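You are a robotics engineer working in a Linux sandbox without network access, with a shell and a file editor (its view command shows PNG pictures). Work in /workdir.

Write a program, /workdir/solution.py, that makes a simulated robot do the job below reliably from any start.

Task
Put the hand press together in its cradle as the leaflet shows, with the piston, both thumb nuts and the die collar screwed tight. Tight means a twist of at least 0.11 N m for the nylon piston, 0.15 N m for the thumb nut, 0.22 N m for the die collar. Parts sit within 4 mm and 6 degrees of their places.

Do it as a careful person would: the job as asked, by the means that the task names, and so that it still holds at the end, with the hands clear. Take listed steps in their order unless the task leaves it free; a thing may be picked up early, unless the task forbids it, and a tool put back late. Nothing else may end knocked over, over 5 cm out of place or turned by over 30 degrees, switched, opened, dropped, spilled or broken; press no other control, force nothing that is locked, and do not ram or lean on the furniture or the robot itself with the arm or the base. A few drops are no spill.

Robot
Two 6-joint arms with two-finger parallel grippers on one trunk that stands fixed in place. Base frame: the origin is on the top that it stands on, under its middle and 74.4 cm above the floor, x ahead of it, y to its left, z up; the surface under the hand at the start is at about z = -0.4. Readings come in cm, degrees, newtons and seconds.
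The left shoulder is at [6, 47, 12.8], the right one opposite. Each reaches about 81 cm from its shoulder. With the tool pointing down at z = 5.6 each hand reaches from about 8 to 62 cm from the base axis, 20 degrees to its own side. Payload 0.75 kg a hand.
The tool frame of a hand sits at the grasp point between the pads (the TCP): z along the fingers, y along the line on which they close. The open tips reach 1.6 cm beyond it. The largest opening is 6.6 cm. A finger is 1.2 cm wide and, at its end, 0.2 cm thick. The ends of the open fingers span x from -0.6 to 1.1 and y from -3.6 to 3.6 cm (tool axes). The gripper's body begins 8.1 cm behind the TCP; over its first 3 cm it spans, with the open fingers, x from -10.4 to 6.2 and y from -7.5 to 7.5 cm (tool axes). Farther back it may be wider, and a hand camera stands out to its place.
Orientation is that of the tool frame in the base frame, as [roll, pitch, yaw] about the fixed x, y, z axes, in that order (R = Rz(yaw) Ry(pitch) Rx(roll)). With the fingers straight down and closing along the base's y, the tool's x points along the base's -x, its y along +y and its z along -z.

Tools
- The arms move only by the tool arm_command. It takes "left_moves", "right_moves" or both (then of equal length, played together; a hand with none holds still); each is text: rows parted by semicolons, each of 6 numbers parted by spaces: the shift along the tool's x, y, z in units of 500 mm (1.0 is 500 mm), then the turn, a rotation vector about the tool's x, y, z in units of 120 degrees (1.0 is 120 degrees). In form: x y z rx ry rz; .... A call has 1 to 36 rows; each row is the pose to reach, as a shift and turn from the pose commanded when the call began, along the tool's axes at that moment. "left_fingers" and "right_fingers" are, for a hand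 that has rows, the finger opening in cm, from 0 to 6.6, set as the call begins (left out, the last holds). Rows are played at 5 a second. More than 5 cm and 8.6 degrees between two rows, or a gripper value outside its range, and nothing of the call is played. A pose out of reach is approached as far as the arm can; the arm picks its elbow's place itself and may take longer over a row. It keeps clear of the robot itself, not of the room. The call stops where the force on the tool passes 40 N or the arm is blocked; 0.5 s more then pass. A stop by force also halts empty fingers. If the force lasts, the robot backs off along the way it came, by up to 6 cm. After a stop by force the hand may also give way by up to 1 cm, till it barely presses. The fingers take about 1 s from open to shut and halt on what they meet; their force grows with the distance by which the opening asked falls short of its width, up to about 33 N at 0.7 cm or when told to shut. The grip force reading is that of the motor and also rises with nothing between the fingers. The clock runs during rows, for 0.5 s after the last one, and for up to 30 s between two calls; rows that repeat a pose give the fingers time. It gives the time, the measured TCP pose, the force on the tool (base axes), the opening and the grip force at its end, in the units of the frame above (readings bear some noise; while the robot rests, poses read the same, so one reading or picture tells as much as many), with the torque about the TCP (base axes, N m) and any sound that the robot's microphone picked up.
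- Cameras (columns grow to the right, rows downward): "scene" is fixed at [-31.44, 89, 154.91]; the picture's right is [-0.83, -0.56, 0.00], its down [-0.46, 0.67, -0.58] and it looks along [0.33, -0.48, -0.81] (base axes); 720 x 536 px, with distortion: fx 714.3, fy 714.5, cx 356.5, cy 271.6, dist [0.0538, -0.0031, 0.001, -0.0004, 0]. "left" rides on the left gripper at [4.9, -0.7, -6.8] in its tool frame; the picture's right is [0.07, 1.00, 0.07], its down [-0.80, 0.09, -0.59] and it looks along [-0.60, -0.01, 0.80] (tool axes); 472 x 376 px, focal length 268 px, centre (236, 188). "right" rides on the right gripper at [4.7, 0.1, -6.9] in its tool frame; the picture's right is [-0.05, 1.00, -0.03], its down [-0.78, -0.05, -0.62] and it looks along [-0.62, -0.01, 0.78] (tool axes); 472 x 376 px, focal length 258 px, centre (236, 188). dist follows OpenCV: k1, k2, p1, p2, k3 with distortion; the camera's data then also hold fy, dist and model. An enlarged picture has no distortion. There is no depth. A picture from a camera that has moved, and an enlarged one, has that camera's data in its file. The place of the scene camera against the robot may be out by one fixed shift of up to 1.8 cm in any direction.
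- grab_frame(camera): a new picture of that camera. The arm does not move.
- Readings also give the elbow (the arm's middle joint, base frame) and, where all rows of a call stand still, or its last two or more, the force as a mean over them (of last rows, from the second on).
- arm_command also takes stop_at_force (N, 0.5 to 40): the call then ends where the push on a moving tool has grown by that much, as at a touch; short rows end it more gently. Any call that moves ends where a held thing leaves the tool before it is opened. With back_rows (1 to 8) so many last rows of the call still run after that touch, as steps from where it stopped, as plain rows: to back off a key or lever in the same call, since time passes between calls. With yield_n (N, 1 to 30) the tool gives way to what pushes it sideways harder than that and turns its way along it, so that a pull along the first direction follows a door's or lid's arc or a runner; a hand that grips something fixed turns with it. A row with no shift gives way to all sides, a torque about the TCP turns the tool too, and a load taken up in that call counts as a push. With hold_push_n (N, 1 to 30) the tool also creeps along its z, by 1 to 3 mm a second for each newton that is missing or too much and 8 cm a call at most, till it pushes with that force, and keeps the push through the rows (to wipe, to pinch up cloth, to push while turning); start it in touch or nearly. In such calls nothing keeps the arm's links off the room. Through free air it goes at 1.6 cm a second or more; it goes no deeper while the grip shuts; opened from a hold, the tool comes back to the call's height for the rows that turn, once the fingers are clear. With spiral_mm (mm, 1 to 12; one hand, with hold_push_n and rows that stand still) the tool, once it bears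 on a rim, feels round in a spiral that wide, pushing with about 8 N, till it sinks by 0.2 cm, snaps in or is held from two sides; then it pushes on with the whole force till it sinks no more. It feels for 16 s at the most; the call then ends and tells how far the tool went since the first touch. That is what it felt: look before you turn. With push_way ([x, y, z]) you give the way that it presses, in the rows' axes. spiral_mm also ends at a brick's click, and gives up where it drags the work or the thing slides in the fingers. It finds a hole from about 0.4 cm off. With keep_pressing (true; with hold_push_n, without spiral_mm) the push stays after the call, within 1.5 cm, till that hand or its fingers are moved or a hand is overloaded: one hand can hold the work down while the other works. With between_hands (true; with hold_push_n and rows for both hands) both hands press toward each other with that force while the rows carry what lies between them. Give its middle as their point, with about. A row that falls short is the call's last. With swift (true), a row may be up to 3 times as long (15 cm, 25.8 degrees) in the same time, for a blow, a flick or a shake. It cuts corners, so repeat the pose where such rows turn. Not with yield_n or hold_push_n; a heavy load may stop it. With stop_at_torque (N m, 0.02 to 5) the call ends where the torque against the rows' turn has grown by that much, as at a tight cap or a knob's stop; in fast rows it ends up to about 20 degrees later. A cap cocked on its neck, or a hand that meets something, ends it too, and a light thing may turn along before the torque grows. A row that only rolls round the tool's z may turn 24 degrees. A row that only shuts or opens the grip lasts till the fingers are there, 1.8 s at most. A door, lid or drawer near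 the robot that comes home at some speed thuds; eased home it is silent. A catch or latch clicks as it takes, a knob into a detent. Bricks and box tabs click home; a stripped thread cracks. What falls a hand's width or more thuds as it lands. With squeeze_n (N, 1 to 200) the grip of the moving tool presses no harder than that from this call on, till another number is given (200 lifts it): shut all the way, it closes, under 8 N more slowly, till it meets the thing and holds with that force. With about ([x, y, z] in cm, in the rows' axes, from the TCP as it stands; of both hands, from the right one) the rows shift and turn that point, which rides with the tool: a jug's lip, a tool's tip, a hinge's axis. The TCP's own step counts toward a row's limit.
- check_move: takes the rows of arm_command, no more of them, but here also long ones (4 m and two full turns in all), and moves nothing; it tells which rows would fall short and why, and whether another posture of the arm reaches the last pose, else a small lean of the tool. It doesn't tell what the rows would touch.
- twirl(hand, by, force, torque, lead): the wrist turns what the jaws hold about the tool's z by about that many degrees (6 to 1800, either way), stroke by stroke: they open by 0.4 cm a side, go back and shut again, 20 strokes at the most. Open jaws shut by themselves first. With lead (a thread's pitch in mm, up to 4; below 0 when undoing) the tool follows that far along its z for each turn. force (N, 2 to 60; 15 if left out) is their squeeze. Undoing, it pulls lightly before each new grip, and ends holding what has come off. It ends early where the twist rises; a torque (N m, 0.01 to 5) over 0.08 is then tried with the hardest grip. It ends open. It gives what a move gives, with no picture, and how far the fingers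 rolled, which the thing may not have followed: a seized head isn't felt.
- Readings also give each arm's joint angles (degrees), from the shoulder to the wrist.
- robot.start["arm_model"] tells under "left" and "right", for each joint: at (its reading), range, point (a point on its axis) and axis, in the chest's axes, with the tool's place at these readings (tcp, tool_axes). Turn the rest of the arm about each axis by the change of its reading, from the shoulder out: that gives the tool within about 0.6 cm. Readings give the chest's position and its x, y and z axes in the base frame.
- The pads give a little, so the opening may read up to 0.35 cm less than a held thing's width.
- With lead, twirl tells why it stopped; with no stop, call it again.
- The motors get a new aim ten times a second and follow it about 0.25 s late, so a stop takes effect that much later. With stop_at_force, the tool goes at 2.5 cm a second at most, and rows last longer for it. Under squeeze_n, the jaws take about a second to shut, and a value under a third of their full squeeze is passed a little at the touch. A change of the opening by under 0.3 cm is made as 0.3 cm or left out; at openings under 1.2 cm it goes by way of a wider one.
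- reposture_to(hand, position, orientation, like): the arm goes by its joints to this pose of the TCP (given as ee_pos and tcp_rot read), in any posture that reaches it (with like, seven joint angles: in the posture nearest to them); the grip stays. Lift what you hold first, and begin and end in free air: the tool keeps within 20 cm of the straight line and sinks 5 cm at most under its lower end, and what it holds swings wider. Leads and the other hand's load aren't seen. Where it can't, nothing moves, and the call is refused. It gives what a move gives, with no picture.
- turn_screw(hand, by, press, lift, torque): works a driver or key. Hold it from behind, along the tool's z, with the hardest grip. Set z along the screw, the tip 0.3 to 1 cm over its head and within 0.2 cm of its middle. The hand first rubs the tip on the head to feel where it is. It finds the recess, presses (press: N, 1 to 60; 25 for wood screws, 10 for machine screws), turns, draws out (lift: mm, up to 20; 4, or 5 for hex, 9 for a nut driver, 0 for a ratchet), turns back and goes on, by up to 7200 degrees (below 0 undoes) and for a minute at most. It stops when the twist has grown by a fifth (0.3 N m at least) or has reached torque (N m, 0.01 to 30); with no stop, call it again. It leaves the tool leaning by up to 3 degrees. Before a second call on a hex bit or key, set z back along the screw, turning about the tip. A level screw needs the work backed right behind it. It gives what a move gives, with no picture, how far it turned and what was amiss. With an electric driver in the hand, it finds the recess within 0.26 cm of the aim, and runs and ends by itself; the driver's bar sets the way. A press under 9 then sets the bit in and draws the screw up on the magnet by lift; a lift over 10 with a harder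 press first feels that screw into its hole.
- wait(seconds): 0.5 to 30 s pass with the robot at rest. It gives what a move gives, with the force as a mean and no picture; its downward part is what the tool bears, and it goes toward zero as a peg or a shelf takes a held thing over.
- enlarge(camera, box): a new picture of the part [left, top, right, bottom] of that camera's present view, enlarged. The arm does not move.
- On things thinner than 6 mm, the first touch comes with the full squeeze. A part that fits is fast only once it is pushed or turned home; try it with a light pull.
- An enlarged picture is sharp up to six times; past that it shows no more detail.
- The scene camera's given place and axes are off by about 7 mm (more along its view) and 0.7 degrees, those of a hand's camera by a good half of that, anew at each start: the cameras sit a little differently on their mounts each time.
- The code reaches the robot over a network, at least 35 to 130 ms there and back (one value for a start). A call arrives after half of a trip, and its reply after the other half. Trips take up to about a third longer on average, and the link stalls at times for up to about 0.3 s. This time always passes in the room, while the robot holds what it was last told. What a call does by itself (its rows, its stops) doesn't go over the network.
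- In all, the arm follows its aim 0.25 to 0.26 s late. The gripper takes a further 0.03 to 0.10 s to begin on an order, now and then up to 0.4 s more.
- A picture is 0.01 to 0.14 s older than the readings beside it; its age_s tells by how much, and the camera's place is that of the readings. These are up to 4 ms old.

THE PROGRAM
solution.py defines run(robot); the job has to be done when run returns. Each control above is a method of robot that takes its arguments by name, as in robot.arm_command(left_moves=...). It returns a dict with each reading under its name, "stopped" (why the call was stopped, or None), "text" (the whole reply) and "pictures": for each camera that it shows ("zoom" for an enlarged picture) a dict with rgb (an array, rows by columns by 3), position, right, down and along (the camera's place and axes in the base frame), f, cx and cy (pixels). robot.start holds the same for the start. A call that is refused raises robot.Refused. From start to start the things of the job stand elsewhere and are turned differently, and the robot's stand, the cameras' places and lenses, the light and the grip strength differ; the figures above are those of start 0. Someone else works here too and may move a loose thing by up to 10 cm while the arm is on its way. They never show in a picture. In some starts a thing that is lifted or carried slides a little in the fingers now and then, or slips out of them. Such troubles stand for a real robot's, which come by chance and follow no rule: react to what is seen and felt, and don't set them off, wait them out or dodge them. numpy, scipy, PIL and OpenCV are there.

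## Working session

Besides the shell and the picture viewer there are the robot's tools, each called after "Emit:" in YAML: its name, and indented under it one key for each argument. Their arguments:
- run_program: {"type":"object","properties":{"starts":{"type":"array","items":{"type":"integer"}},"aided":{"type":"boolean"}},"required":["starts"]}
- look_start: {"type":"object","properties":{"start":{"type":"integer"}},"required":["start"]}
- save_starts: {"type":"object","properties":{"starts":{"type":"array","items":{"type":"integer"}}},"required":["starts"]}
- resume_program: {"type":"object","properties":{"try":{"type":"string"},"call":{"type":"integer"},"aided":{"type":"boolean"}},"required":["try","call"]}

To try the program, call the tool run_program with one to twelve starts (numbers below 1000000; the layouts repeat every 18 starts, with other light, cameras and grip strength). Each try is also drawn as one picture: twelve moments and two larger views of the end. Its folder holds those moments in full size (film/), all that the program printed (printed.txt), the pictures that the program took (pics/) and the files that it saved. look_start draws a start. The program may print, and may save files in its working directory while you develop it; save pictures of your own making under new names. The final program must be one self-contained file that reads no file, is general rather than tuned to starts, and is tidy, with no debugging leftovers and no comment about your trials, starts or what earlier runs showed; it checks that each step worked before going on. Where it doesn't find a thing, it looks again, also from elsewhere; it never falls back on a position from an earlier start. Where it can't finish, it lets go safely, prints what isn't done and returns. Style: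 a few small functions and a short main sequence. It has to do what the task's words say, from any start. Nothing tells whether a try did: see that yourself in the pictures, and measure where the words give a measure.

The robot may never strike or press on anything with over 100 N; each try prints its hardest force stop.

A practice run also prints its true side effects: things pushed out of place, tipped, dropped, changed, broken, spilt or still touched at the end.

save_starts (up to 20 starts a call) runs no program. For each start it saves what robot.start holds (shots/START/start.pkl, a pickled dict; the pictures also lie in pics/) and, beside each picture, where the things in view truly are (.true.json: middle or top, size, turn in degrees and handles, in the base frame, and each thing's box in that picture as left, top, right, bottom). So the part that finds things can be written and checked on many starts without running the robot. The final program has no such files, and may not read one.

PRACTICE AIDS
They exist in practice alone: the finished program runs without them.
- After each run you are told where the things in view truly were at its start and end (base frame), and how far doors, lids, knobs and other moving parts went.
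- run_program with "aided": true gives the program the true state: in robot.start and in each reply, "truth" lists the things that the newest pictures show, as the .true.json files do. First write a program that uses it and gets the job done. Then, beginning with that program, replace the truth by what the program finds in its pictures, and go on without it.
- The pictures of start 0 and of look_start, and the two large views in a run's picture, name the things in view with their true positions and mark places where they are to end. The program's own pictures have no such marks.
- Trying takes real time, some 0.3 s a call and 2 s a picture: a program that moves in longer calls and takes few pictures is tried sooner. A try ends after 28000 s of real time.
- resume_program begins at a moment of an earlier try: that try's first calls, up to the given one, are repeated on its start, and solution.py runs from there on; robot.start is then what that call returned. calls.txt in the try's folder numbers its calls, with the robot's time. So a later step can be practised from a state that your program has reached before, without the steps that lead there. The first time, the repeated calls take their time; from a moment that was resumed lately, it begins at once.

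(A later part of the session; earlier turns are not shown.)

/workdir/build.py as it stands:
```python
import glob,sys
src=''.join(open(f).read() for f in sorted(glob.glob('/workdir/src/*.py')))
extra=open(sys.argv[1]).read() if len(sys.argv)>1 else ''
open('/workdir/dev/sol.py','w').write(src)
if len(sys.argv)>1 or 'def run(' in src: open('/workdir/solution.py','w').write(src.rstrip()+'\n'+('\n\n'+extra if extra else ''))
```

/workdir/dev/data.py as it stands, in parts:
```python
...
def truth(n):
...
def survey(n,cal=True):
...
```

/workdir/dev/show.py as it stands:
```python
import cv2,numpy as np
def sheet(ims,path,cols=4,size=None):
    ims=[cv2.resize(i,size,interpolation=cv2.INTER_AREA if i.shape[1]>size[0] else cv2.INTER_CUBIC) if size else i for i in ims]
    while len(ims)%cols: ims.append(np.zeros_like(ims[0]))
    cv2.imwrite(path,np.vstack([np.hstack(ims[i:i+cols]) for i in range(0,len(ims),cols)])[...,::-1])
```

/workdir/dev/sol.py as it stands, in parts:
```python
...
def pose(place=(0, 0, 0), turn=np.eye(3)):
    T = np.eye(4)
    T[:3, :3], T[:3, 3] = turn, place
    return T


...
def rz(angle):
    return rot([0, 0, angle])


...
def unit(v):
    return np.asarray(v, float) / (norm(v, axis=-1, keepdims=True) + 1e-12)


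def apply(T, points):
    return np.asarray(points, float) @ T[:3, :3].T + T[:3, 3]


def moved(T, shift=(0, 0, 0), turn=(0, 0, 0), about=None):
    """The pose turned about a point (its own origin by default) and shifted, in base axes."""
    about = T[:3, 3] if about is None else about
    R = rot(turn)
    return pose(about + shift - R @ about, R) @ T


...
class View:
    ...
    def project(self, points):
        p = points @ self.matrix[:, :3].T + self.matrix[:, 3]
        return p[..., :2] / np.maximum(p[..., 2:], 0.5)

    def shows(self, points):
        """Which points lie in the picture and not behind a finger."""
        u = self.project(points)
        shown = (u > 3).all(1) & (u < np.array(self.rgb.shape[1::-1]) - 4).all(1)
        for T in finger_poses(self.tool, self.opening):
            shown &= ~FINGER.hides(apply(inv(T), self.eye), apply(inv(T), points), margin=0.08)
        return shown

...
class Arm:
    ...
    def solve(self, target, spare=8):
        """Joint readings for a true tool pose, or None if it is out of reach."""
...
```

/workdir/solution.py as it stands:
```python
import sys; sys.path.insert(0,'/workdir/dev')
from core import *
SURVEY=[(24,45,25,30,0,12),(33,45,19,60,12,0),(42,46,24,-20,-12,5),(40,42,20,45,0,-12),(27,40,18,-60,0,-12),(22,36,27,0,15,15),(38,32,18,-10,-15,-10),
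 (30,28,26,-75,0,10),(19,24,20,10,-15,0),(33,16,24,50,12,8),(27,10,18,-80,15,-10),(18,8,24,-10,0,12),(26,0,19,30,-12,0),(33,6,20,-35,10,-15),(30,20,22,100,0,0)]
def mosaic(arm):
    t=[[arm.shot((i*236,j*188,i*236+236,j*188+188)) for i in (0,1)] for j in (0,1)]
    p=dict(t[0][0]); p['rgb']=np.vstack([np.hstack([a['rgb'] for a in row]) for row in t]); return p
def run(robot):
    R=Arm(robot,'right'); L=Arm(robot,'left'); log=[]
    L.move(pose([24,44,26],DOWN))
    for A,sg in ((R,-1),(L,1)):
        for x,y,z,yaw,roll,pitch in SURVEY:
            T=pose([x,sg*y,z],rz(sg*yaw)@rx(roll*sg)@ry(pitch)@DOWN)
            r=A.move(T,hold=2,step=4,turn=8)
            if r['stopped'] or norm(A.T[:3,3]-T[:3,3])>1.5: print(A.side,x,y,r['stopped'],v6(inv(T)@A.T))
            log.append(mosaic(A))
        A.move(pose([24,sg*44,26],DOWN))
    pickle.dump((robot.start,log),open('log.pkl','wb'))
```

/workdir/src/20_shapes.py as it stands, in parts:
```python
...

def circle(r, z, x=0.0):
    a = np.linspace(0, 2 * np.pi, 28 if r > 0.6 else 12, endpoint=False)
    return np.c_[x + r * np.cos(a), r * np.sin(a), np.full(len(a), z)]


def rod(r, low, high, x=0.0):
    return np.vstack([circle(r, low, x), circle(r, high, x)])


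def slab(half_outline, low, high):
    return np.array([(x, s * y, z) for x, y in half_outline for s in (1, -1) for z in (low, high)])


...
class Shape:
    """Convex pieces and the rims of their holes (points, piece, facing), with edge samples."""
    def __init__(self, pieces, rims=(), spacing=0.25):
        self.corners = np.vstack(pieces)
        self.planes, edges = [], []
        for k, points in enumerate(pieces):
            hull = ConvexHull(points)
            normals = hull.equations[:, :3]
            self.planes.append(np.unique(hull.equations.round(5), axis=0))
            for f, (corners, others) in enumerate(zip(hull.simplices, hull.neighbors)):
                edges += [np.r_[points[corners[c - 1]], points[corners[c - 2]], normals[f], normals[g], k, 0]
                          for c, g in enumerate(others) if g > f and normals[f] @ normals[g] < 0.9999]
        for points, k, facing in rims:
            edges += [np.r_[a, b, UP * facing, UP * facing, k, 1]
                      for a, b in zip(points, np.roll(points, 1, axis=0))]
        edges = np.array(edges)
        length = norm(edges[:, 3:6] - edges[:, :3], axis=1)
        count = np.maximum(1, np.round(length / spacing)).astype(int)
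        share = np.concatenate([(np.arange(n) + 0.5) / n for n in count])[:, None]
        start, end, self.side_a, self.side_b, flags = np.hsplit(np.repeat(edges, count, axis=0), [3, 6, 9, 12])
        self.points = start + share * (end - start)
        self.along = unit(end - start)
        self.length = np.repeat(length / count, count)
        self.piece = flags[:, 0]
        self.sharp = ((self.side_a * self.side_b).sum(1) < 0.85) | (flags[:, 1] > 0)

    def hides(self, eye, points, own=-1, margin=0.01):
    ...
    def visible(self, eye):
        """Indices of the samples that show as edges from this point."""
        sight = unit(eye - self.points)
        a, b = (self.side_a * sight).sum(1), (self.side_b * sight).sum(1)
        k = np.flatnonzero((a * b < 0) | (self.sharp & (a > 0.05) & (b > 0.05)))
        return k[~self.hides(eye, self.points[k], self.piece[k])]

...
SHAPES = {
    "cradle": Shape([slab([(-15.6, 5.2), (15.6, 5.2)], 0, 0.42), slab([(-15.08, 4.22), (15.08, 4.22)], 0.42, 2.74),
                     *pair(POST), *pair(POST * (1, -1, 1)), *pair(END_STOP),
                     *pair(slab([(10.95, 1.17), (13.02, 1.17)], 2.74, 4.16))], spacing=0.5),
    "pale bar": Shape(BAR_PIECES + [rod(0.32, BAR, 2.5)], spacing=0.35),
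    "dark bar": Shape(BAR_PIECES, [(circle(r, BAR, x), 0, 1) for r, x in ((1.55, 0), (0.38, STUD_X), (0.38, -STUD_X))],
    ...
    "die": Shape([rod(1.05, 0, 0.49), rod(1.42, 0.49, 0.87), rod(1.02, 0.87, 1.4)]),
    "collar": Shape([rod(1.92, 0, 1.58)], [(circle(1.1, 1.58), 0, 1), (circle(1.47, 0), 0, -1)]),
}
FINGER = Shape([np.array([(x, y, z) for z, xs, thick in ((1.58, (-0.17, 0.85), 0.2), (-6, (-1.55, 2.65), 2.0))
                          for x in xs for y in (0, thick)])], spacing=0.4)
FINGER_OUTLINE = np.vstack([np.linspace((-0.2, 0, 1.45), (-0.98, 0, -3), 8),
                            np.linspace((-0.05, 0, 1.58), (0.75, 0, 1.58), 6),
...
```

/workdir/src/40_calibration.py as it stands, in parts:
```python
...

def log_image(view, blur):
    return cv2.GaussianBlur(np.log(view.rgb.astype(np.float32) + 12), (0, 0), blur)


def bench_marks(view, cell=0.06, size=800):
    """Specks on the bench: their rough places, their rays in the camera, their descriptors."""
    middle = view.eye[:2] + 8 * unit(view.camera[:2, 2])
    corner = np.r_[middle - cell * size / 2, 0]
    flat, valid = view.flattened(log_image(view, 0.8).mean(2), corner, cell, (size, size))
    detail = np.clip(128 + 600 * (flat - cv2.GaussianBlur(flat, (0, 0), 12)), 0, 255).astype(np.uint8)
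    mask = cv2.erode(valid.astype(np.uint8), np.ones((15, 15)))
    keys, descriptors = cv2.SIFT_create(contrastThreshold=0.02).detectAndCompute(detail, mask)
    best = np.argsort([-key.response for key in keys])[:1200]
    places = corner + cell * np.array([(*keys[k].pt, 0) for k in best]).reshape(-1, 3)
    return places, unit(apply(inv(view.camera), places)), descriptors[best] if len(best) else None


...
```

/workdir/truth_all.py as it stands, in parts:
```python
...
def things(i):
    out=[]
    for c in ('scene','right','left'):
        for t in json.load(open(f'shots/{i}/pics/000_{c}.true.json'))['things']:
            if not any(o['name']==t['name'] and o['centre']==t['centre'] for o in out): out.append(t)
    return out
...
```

View /tmp/o.png

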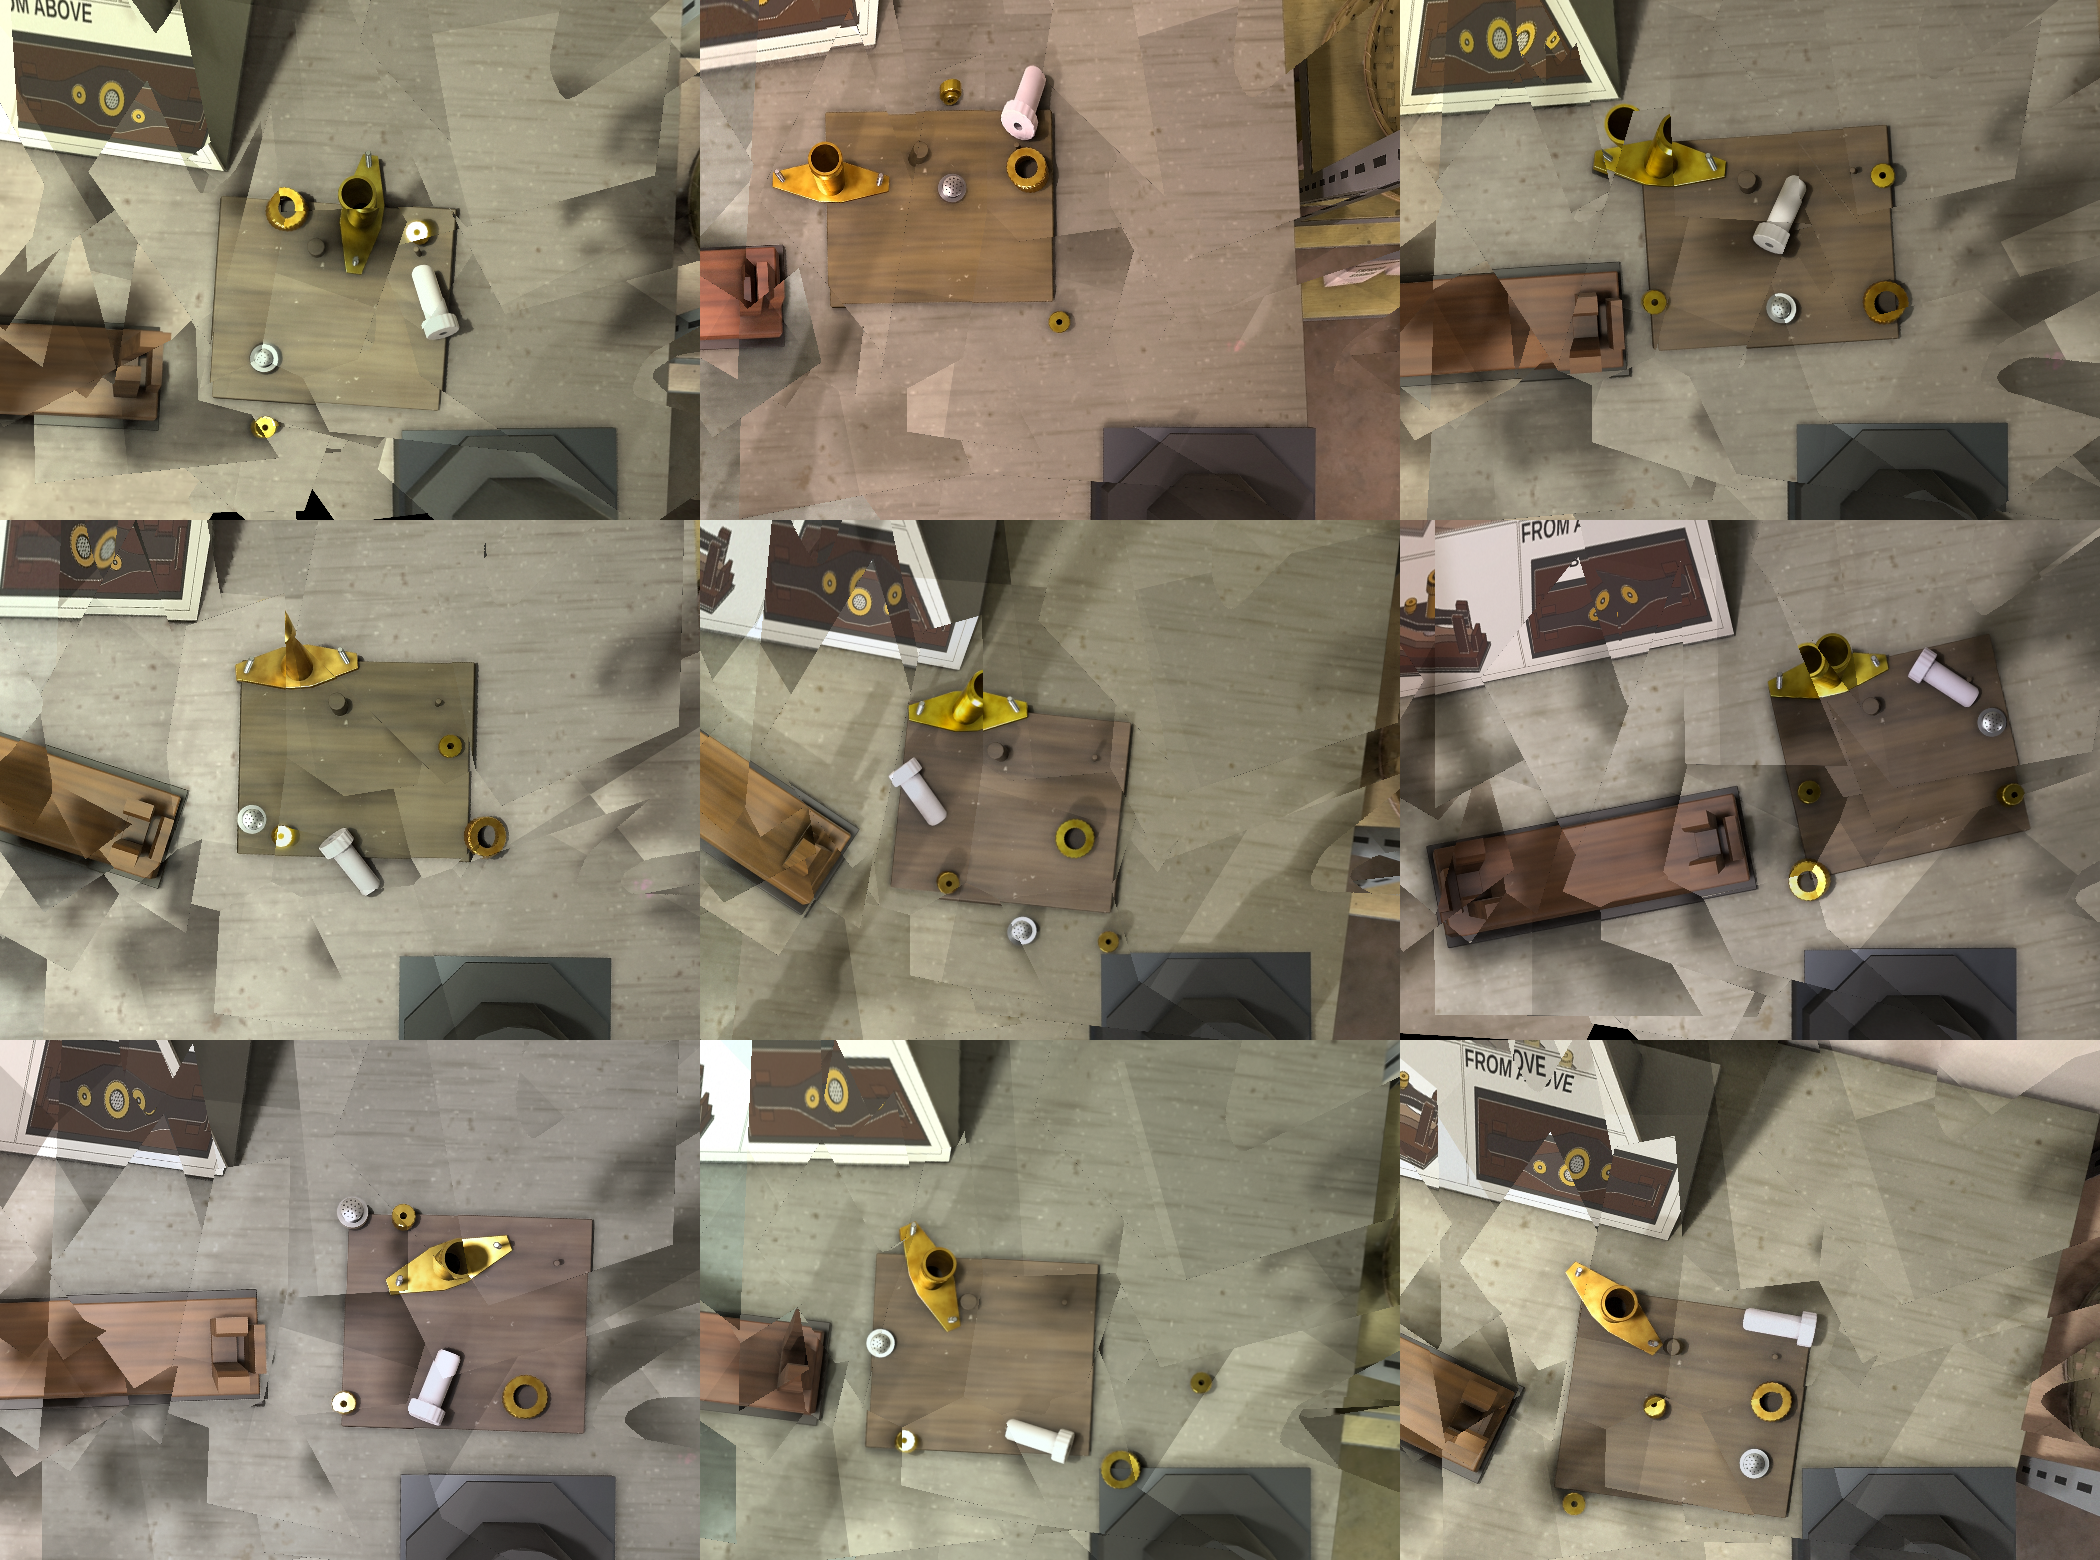

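```bash
cd /workdir; python3 - <<'E'
p='src/40_calibration.py'; s=open(p).read()
s=s.replace('''def log_image(view, blur):
    return cv2.GaussianBlur(np.log(view.rgb.astype(np.float32) + 12), (0, 0), blur)''','''def log_image(rgb, blur):
    return cv2.GaussianBlur(np.log(rgb.astype(np.float32) + 12), (0, 0), blur)''').replace("log_image(view, 0.8)","log_image(view.rgb, 0.8)")
open(p,'w').write(s)
E
cat > src/50_fitting.py <<'E'
# ---------------------------------------------------------------- fitting shapes to pictures

STEPS = np.arange(-12, 13)


class Thing:
    """A shape at a pose. `match` tells how well its edges showed in the last fit, from 0 to 1."""

    def __init__(self, name, T, size, match=0.0):
        self.name, self.shape, self.pose, self.size, self.match = name, SHAPES[name], T, size, match

    def at(self, T):
        return Thing(self.name, T, self.size, self.match)

    def outer(self, points):
        return apply(self.pose, np.asarray(points) * self.size)

    def inner(self, points):
        return apply(inv(self.pose), points) / self.size

    @property
    def middle(self):
        return self.outer(self.shape.middle)

    def distance(self, points):
        return self.shape.distance(self.inner(points)) * self.size

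    def edges(self, view, others):
        """The edge samples that the view shows: their places, directions and lengths."""
        k = self.shape.visible(self.inner(view.eye))
        k = k[view.shows(self.outer(self.shape.points[k]))]
        for other in others:
            k = k[~other.shape.hides(other.inner(view.eye), other.inner(self.outer(self.shape.points[k])), margin=-0.03)]
        return self.outer(self.shape.points[k]), self.shape.along[k] @ self.pose[:3, :3].T, self.shape.length[k]


def edge_peaks(view, points, along, reach):
    """Searches the picture across each edge. In search steps: the shift per cm, the peaks, their strength."""
    u = view.project(points)
    tangent = unit(view.project(points + 0.01 * along) - u)
    normal = tangent[:, ::-1] * (1, -1)
    depth = points @ view.matrix[2, :3] + view.matrix[2, 3]
    step = max(0.7, reach * view.lens[0, 0] / np.median(depth) / 10)
    low, high = np.maximum(u.min(0) - 16 * step, 0).astype(int), (u.max(0) + 16 * step).astype(int)
    image = log_image(view.rgb[low[1]:high[1], low[0]:high[0]], max(0.7, 0.6 * step))
    lines = (u - low)[:, None] + step * STEPS[:, None] * normal[:, None]
    profile = sum(cv2.remap(image, (lines + step * k * tangent[:, None]).astype(np.float32), None, cv2.INTER_LINEAR,
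                            borderMode=cv2.BORDER_REPLICATE) for k in (-1.5, 0, 1.5)) / 3
    slope = norm(profile[:, 2:] - profile[:, :-2], axis=2)
    before, here, after = slope[:, :-2], slope[:, 1:-1], slope[:, 2:]
    peaks = STEPS[2:-2] + np.clip((after - before) / (4 * here - 2 * before - 2 * after + 1e-6), -0.5, 0.5)
    strength = np.where((here >= before) & (here > after), here ** 2 / (here ** 2 + 0.1 ** 2), 0)
    shift = normal @ view.matrix[:2, :3] - (normal * u).sum(1)[:, None] * view.matrix[2, :3]
    return shift / (depth[:, None] * step), peaks, strength


def fit(thing, views, slack, reaches, others=(), frame=None):
    """The thing moved onto the pictures' edges.

    slack says how far it may plausibly shift, turn and grow, along and about the axes of frame.
    """
    frame = pose(thing.middle) if frame is None else frame
    axes, x, stiffness = frame[:3, :3], np.zeros(7), 1 / np.square(slack)
    now = thing.at(thing.pose)
    for reach in reaches:
        rows, centre = [], frame[:3, 3] + axes @ x[:3]
        for view in views:
            points, along, length = now.edges(view, others)
            if len(points) > 8:
                shift, peaks, strength = edge_peaks(view, points, along, reach)
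                J = np.c_[shift @ axes, np.radians(np.cross(points - centre, shift)) @ axes,
                          (shift * (points - now.pose[:3, 3])).sum(1)]
                rows.append((J, peaks, strength, length))
        if not rows:
            return Thing(thing.name, thing.pose, thing.size)
        J, peaks, strength, length = map(np.concatenate, zip(*rows))
        change = np.zeros(7)
        for spread in (5, 4, 3, 2.5, 2, 1.5, 1.5):
            pull = strength * np.exp(-0.5 * ((peaks - (J @ change)[:, None]) / spread) ** 2)
            total = pull.sum(1) + 1e-9
            weighted = J.T * (length * total / (total + 0.3) / spread)
            change = np.linalg.solve(weighted @ J + np.diag(stiffness),
                                     weighted @ ((pull * peaks).sum(1) / total) - stiffness * x)
        x += change
        now = Thing(thing.name, moved(now.pose, axes @ change[:3], axes @ change[3:6], centre),
                    now.size * (1 + change[6]), np.average(pull.max(1), weights=length))
    return now


E
python3 - <<'E'
p='/workdir/src/20_shapes.py'; s=open(p).read()
s=s.replace('''        self.corners = np.vstack(pieces)
''','''        self.corners = np.vstack(pieces)
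        self.middle = (self.corners.min(0) + self.corners.max(0)) / 2
''')
open(p,'w').write(s)
E
cat >> dev/data.py <<'E'
def true_things(n,dz=0):
    out=[]; tr=truth(n); s=[t['size'][0]/31.2 for t in tr if t['kind']=='cradle'][0]
    for t in tr:
        if t['kind']: out.append((t,s))
    return out
def draw(view,things,k=1,col=(0,255,255),im=None,occl=True):
    if im is None: im=cv2.resize(view.rgb,None,fx=k,fy=k,interpolation=cv2.INTER_CUBIC)
    for th in things:
        P=th.edges(view,[o for o in things if o is not th] if occl else [])[0]
        for u in view.project(P): cv2.circle(im,tuple(int(a) for a in ((u+.5)*k-.5)*16),16,col,-1,cv2.LINE_AA,4)
    return im
def crop(view,things,size=240,pad=1.3):
    th=things[0]; u=view.project(th.outer(th.shape.corners)); c=(u.min(0)+u.max(0))/2; h=(u.max(0)-u.min(0)).max()/2*pad; k=size/2/h
    M=np.array([[k,0,size/2-k*c[0]],[0,k,size/2-k*c[1]]]); im=cv2.warpAffine(view.rgb,M,(size,size),flags=cv2.INTER_CUBIC)
    for t in things:
        for p in view.project(t.edges(view,[o for o in things if o is not t])[0]): cv2.circle(im,tuple(int(a) for a in (M@np.r_[p,1])*16),14,(0,255,255),-1,cv2.LINE_AA,4)
    return im
E
python3 build.py; cd dev; python3 - <<'E'
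from data import *
for n in range(18):
    print(n,'; '.join(f"{t['name'][-12:]} {t['centre']} y{t['yaw']:.0f} t{t['tilt']}" for t in truth(n) if not t['kind']), [t['size'] for t in truth(n) if not t['kind']])
E
```

```text
0  parts board [34.1, -33.4, 0.7] y-80 t0; ress leaflet [62.0, -9.3, 12.9] y-95 t0; ed bar board [32.0, 39.4, 0.7] y-97 t0 [[22.7, 19.9, 2.3], [42.0, 19.3, 26.5], [33.1, 20.7, 2.1]]
1 ed bar board [36.4, 39.1, 0.8] y-116 t0;  parts board [28.4, -28.3, 1.1] y-98 t0; ress leaflet [59.5, 3.4, 13.1] y-101 t0 [[30.5, 19.5, 1.9], [24.6, 21.5, 2.5], [42.0, 19.3, 26.5]]
2 ress leaflet [58.6, -4.2, 13.2] y-86 t0; ed bar board [21.4, 21.5, 0.9] y-105 t0;  parts board [40.8, -43.5, 1.1] y-82 t0 [[42.0, 19.3, 26.5], [32.1, 22.1, 2.0], [22.8, 19.9, 2.3]]
3 ed bar board [28.1, 27.4, 0.7] y-96 t0; ress leaflet [64.0, -5.2, 13.0] y-89 t0;  parts board [35.8, -41.6, 0.9] y-83 t0 [[33.3, 21.2, 2.0], [42.0, 19.3, 26.5], [23.0, 20.1, 2.3]]
4 ed bar board [27.7, 18.1, 1.0] y-77 t0;  parts board [42.7, -55.4, 1.1] y-45 t0 [[30.3, 20.2, 2.0], [22.4, 19.6, 2.2]]
5  parts board [34.8, -23.6, 0.7] y-99 t0; ress leaflet [59.7, 4.1, 12.8] y-91 t0; ed bar board [30.4, 47.4, 0.5] y-99 t0 [[24.3, 21.3, 2.4], [42.0, 19.3, 26.5], [32.8, 22.4, 1.9]]
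6  parts board [42.6, -45.6, 0.2] y-80 t0; ed bar board [24.9, 19.0, 0.2] y-54 t0; ress leaflet [61.5, -15.2, 12.4] y-81 t0 [[22.7, 19.8, 2.3], [32.8, 20.6, 2.1], [42.0, 19.3, 26.5]]
7  parts board [38.7, -34.0, 1.2] y-78 t0; ed bar board [34.0, 39.3, 1.0] y-99 t0; ress leaflet [61.0, 1.7, 13.3] y-85 t0 [[23.7, 20.7, 2.4], [29.7, 20.6, 2.1], [42.0, 19.3, 26.5]]
8  parts board [34.4, -21.8, 1.1] y-87 t0; ress leaflet [57.6, 3.4, 13.3] y-90 t0; ed bar board [32.1, 43.9, 1.0] y-91 t0 [[22.8, 20.0, 2.3], [42.0, 19.3, 26.5], [32.0, 21.5, 2.0]]
9  parts board [29.7, -29.3, 0.3] y-94 t0; ed bar board [28.5, 39.9, 0.2] y-92 t0; ress leaflet [56.2, 1.4, 12.5] y-99 t0 [[23.1, 20.2, 2.3], [32.3, 20.7, 2.1], [42.0, 19.3, 26.5]]
10 ed bar board [32.6, 51.4, 0.5] y-89 t0; ress leaflet [62.6, 8.9, 12.7] y-81 t0;  parts board [39.1, -19.6, 0.6] y-89 t0 [[33.2, 22.3, 2.1], [42.0, 19.3, 26.5], [22.6, 19.8, 2.3]]
11 ed bar board [27.4, 37.2, 0.7] y-95 t0; ress leaflet [58.6, 3.8, 13.0] y-86 t0;  parts board [35.6, -33.7, 1.0] y-87 t0 [[31.7, 20.2, 1.9], [42.0, 19.3, 26.5], [24.5, 21.4, 2.5]]
12 ed bar board [31.3, 41.8, 0.9] y-103 t0;  parts board [36.6, -31.6, 0.9] y-91 t0; ress leaflet [61.1, 5.2, 13.0] y-91 t0 [[30.4, 20.2, 2.2], [22.9, 20.1, 2.3], [42.0, 19.3, 26.5]]
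13 ress leaflet [59.2, -3.6, 13.2] y-101 t0; ed bar board [40.8, 40.7, 1.0] y-96 t0;  parts board [31.9, -27.3, 1.1] y-96 t0 [[42.0, 19.3, 26.5], [32.1, 19.7, 2.1], [22.2, 19.4, 2.2]]
14 ress leaflet [54.4, -6.5, 12.6] y-79 t0; ed bar board [19.1, 21.7, 0.3] y-79 t0;  parts board [36.4, -46.0, 0.5] y-77 t0 [[42.0, 19.3, 26.5], [32.1, 20.0, 1.9], [23.0, 20.1, 2.3]]
15 ress leaflet [59.2, 1.5, 12.3] y-97 t0; ed bar board [32.3, 32.4, 0.0] y-78 t0;  parts board [32.2, -42.7, 0.3] y-91 t0 [[42.0, 19.3, 26.5], [33.3, 19.9, 1.9], [24.7, 21.6, 2.5]]
16 ed bar board [32.9, 46.0, 0.6] y-115 t0;  parts board [28.4, -24.6, 0.7] y-93 t0; ress leaflet [58.2, -0.5, 12.9] y-91 t0 [[29.6, 20.5, 2.0], [22.2, 19.5, 2.2], [42.0, 19.3, 26.5]]
17 ress leaflet [54.5, -5.0, 12.5] y-104 t0;  parts board [23.4, -24.5, 0.4] y-98 t0; ed bar board [37.7, 45.6, 0.3] y-89 t0 [[42.0, 19.3, 26.5], [23.3, 20.4, 2.3], [28.9, 20.5, 2.0]]
```

```bash
cd /workdir/dev; cat > t_board.py <<'E'
from data import *
# ortho of the parts board and the leaflet foot in their own frames
ims=[];ims2=[]
for n in (108,109,111,113,117,118,120,123):
    arms,views,z=survey(n); tr=truth(n)
    b=[t for t in tr if 'parts board' in t['name']][0]; s=b['size'][0]/22.7
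    T=pose([*b['centre'][:2],z+2.3*s],rz(b['yaw'])*s)
    g=np.mgrid[-13:13:.05,-13:13:.05]; P=apply(T,np.c_[g[1].ravel(),g[0].ravel(),0*g[0].ravel()])
    vs=sorted([v for v in views if v.shows(T[None,:3,3])[0]],key=lambda v:norm(v.eye-T[:3,3]))[:6]
    st=[np.where(v.shows(P).reshape(520,520,1),cv2.remap(v.rgb,v.project(P).reshape(520,520,2).astype(np.float32),None,cv2.INTER_LINEAR),np.nan) for v in vs]
    im=np.nan_to_num(np.nanmedian(st,0)).astype(np.uint8)
    for k in range(-12,13,2):
        cv2.line(im,(260+k*20,0),(260+k*20,8),(255,0,0)); cv2.line(im,(0,260+k*20),(8,260+k*20),(255,0,0))
    for x,y in((-1.4,5.8),(8.3,5.8)): cv2.circle(im,(int(260+x*20),int(260+y*20)),2,(0,255,255),-1)
    ims.append(im)
sheet(ims,'/tmp/o.png',4)
E
python3 t_board.py 2>/dev/null
```

```text
(no output)
```

View /tmp/o.png

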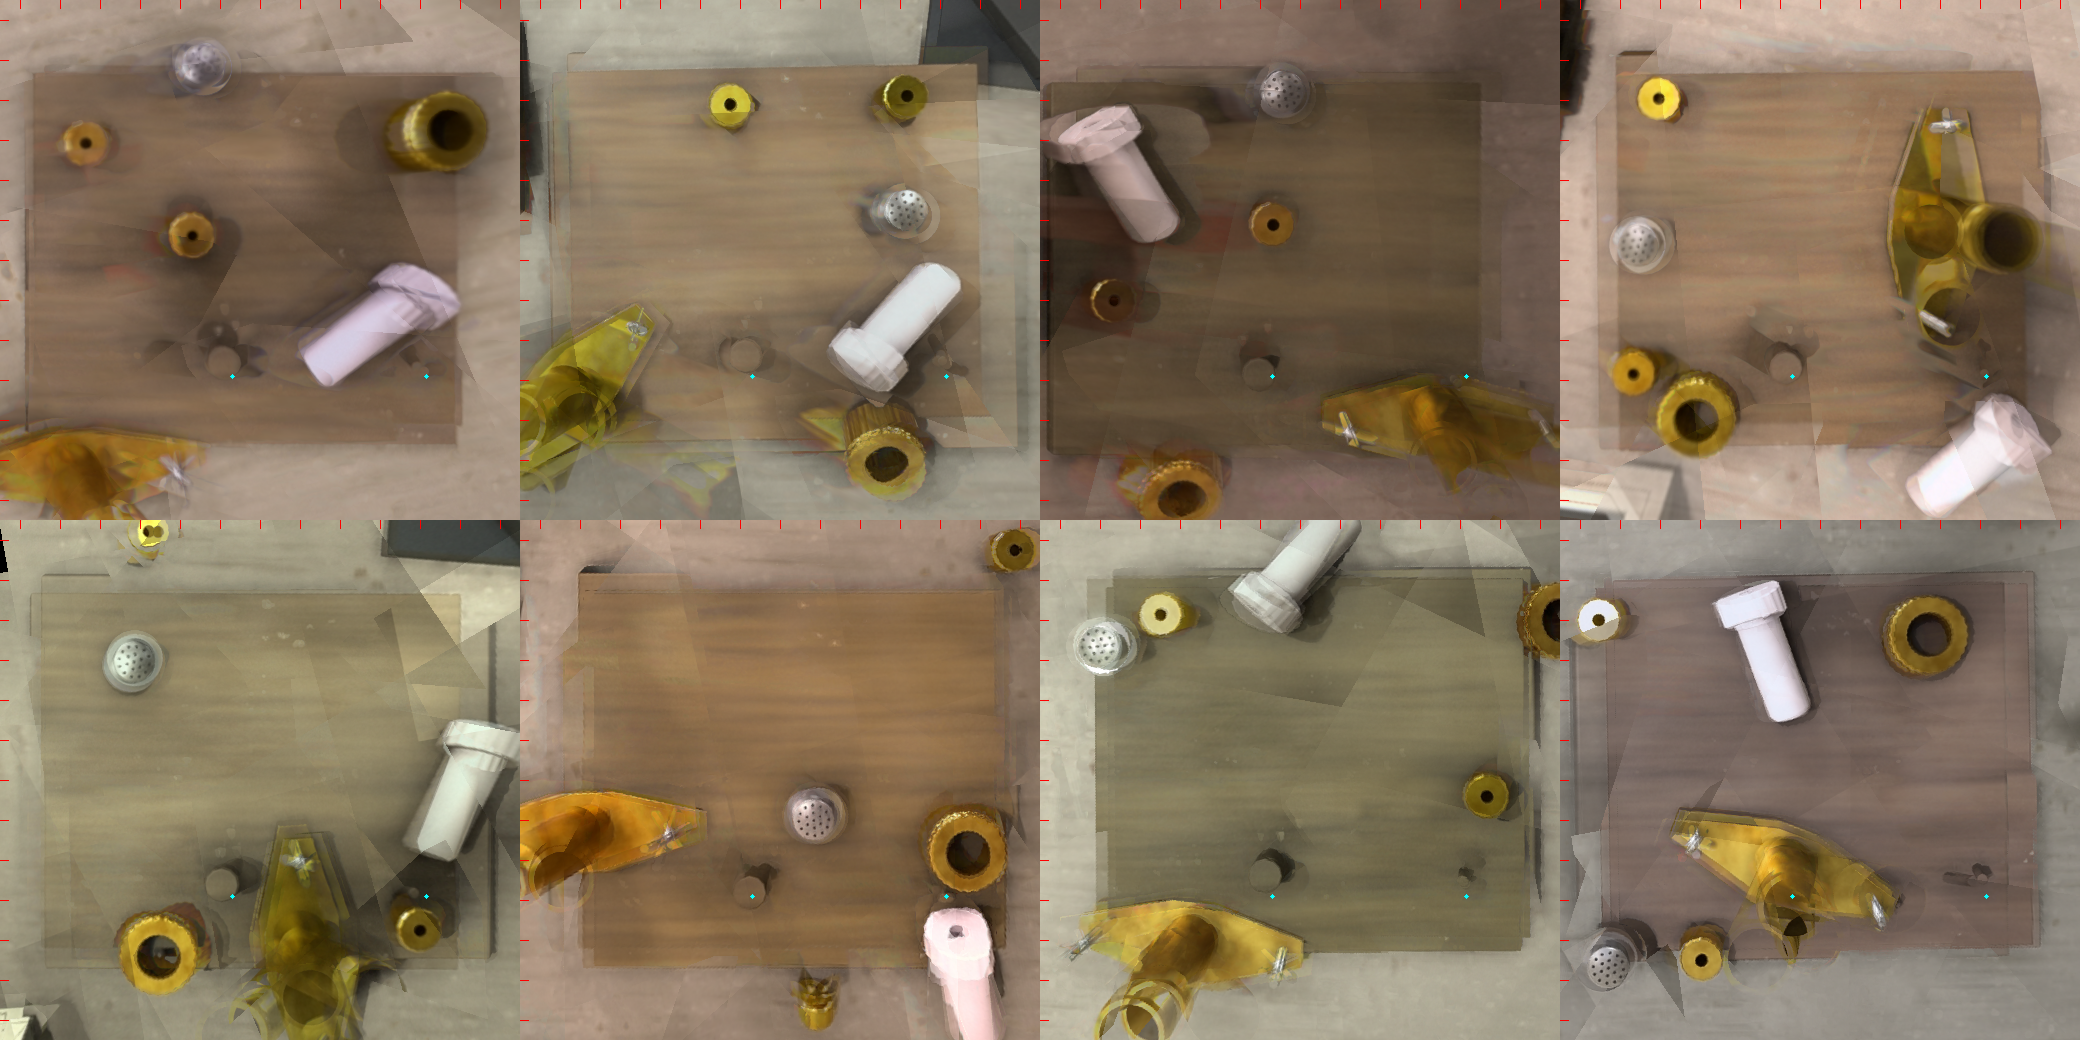

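```bash
cd /workdir; python3 - <<'E'
p='/workdir/src/20_shapes.py'; s=open(p).read()
s=s.replace('''def circle(r, z, x=0.0):
    a = np.linspace(0, 2 * np.pi, 28 if r > 0.6 else 12, endpoint=False)
    return np.c_[x + r * np.cos(a), r * np.sin(a), np.full(len(a), z)]


def rod(r, low, high, x=0.0):
    return np.vstack([circle(r, low, x), circle(r, high, x)])
''','''def circle(r, z, x=0.0, y=0.0):
    a = np.linspace(0, 2 * np.pi, 28 if r > 0.6 else 12, endpoint=False)
    return np.c_[x + r * np.cos(a), y + r * np.sin(a), np.full(len(a), z)]


def rod(r, low, high, x=0.0, y=0.0):
    return np.vstack([circle(r, low, x, y), circle(r, high, x, y)])
''')
s=s.replace('''0, 1), (circle(1.47, 0), 0, -1)]),
''','''0, 1), (circle(1.47, 0), 0, -1)]),
    "board": Shape([slab([(-11.35, 9.95), (11.35, 9.95)], 0, 0.78), rod(0.8, 0.78, 2.3, -1.8, 5), rod(0.27, 0.78, 2.3, 8.1, 5)],
                   spacing=0.5),
    "leaflet": Shape([np.array([(x, y, z) for x in (-21, 21) for y, z in ((-9.65, 0), (9.65, 0), (0, 26.5))])], spacing=1),
''')
open(p,'w').write(s)
E
python3 build.py; cd dev; cat > t_leaf.py <<'E'
from data import *
ims=[]
for n in (117,121,122):
    arms,views,z=survey(n); tr=truth(n)
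    b=[t for t in tr if 'leaflet' in t['name']][0]
    th=Thing('leaflet',pose([*b['centre'][:2],z],rz(b['yaw'])),1)
    vs=sorted(views,key=lambda v:-len(th.edges(v,[])[0]))[:3]
    ims+=[draw(v,[th],col=(255,0,0)) for v in vs]
sheet(ims,'/tmp/o.png',3,(660,526))
E
python3 t_leaf.py
```

```text
(no output)
```

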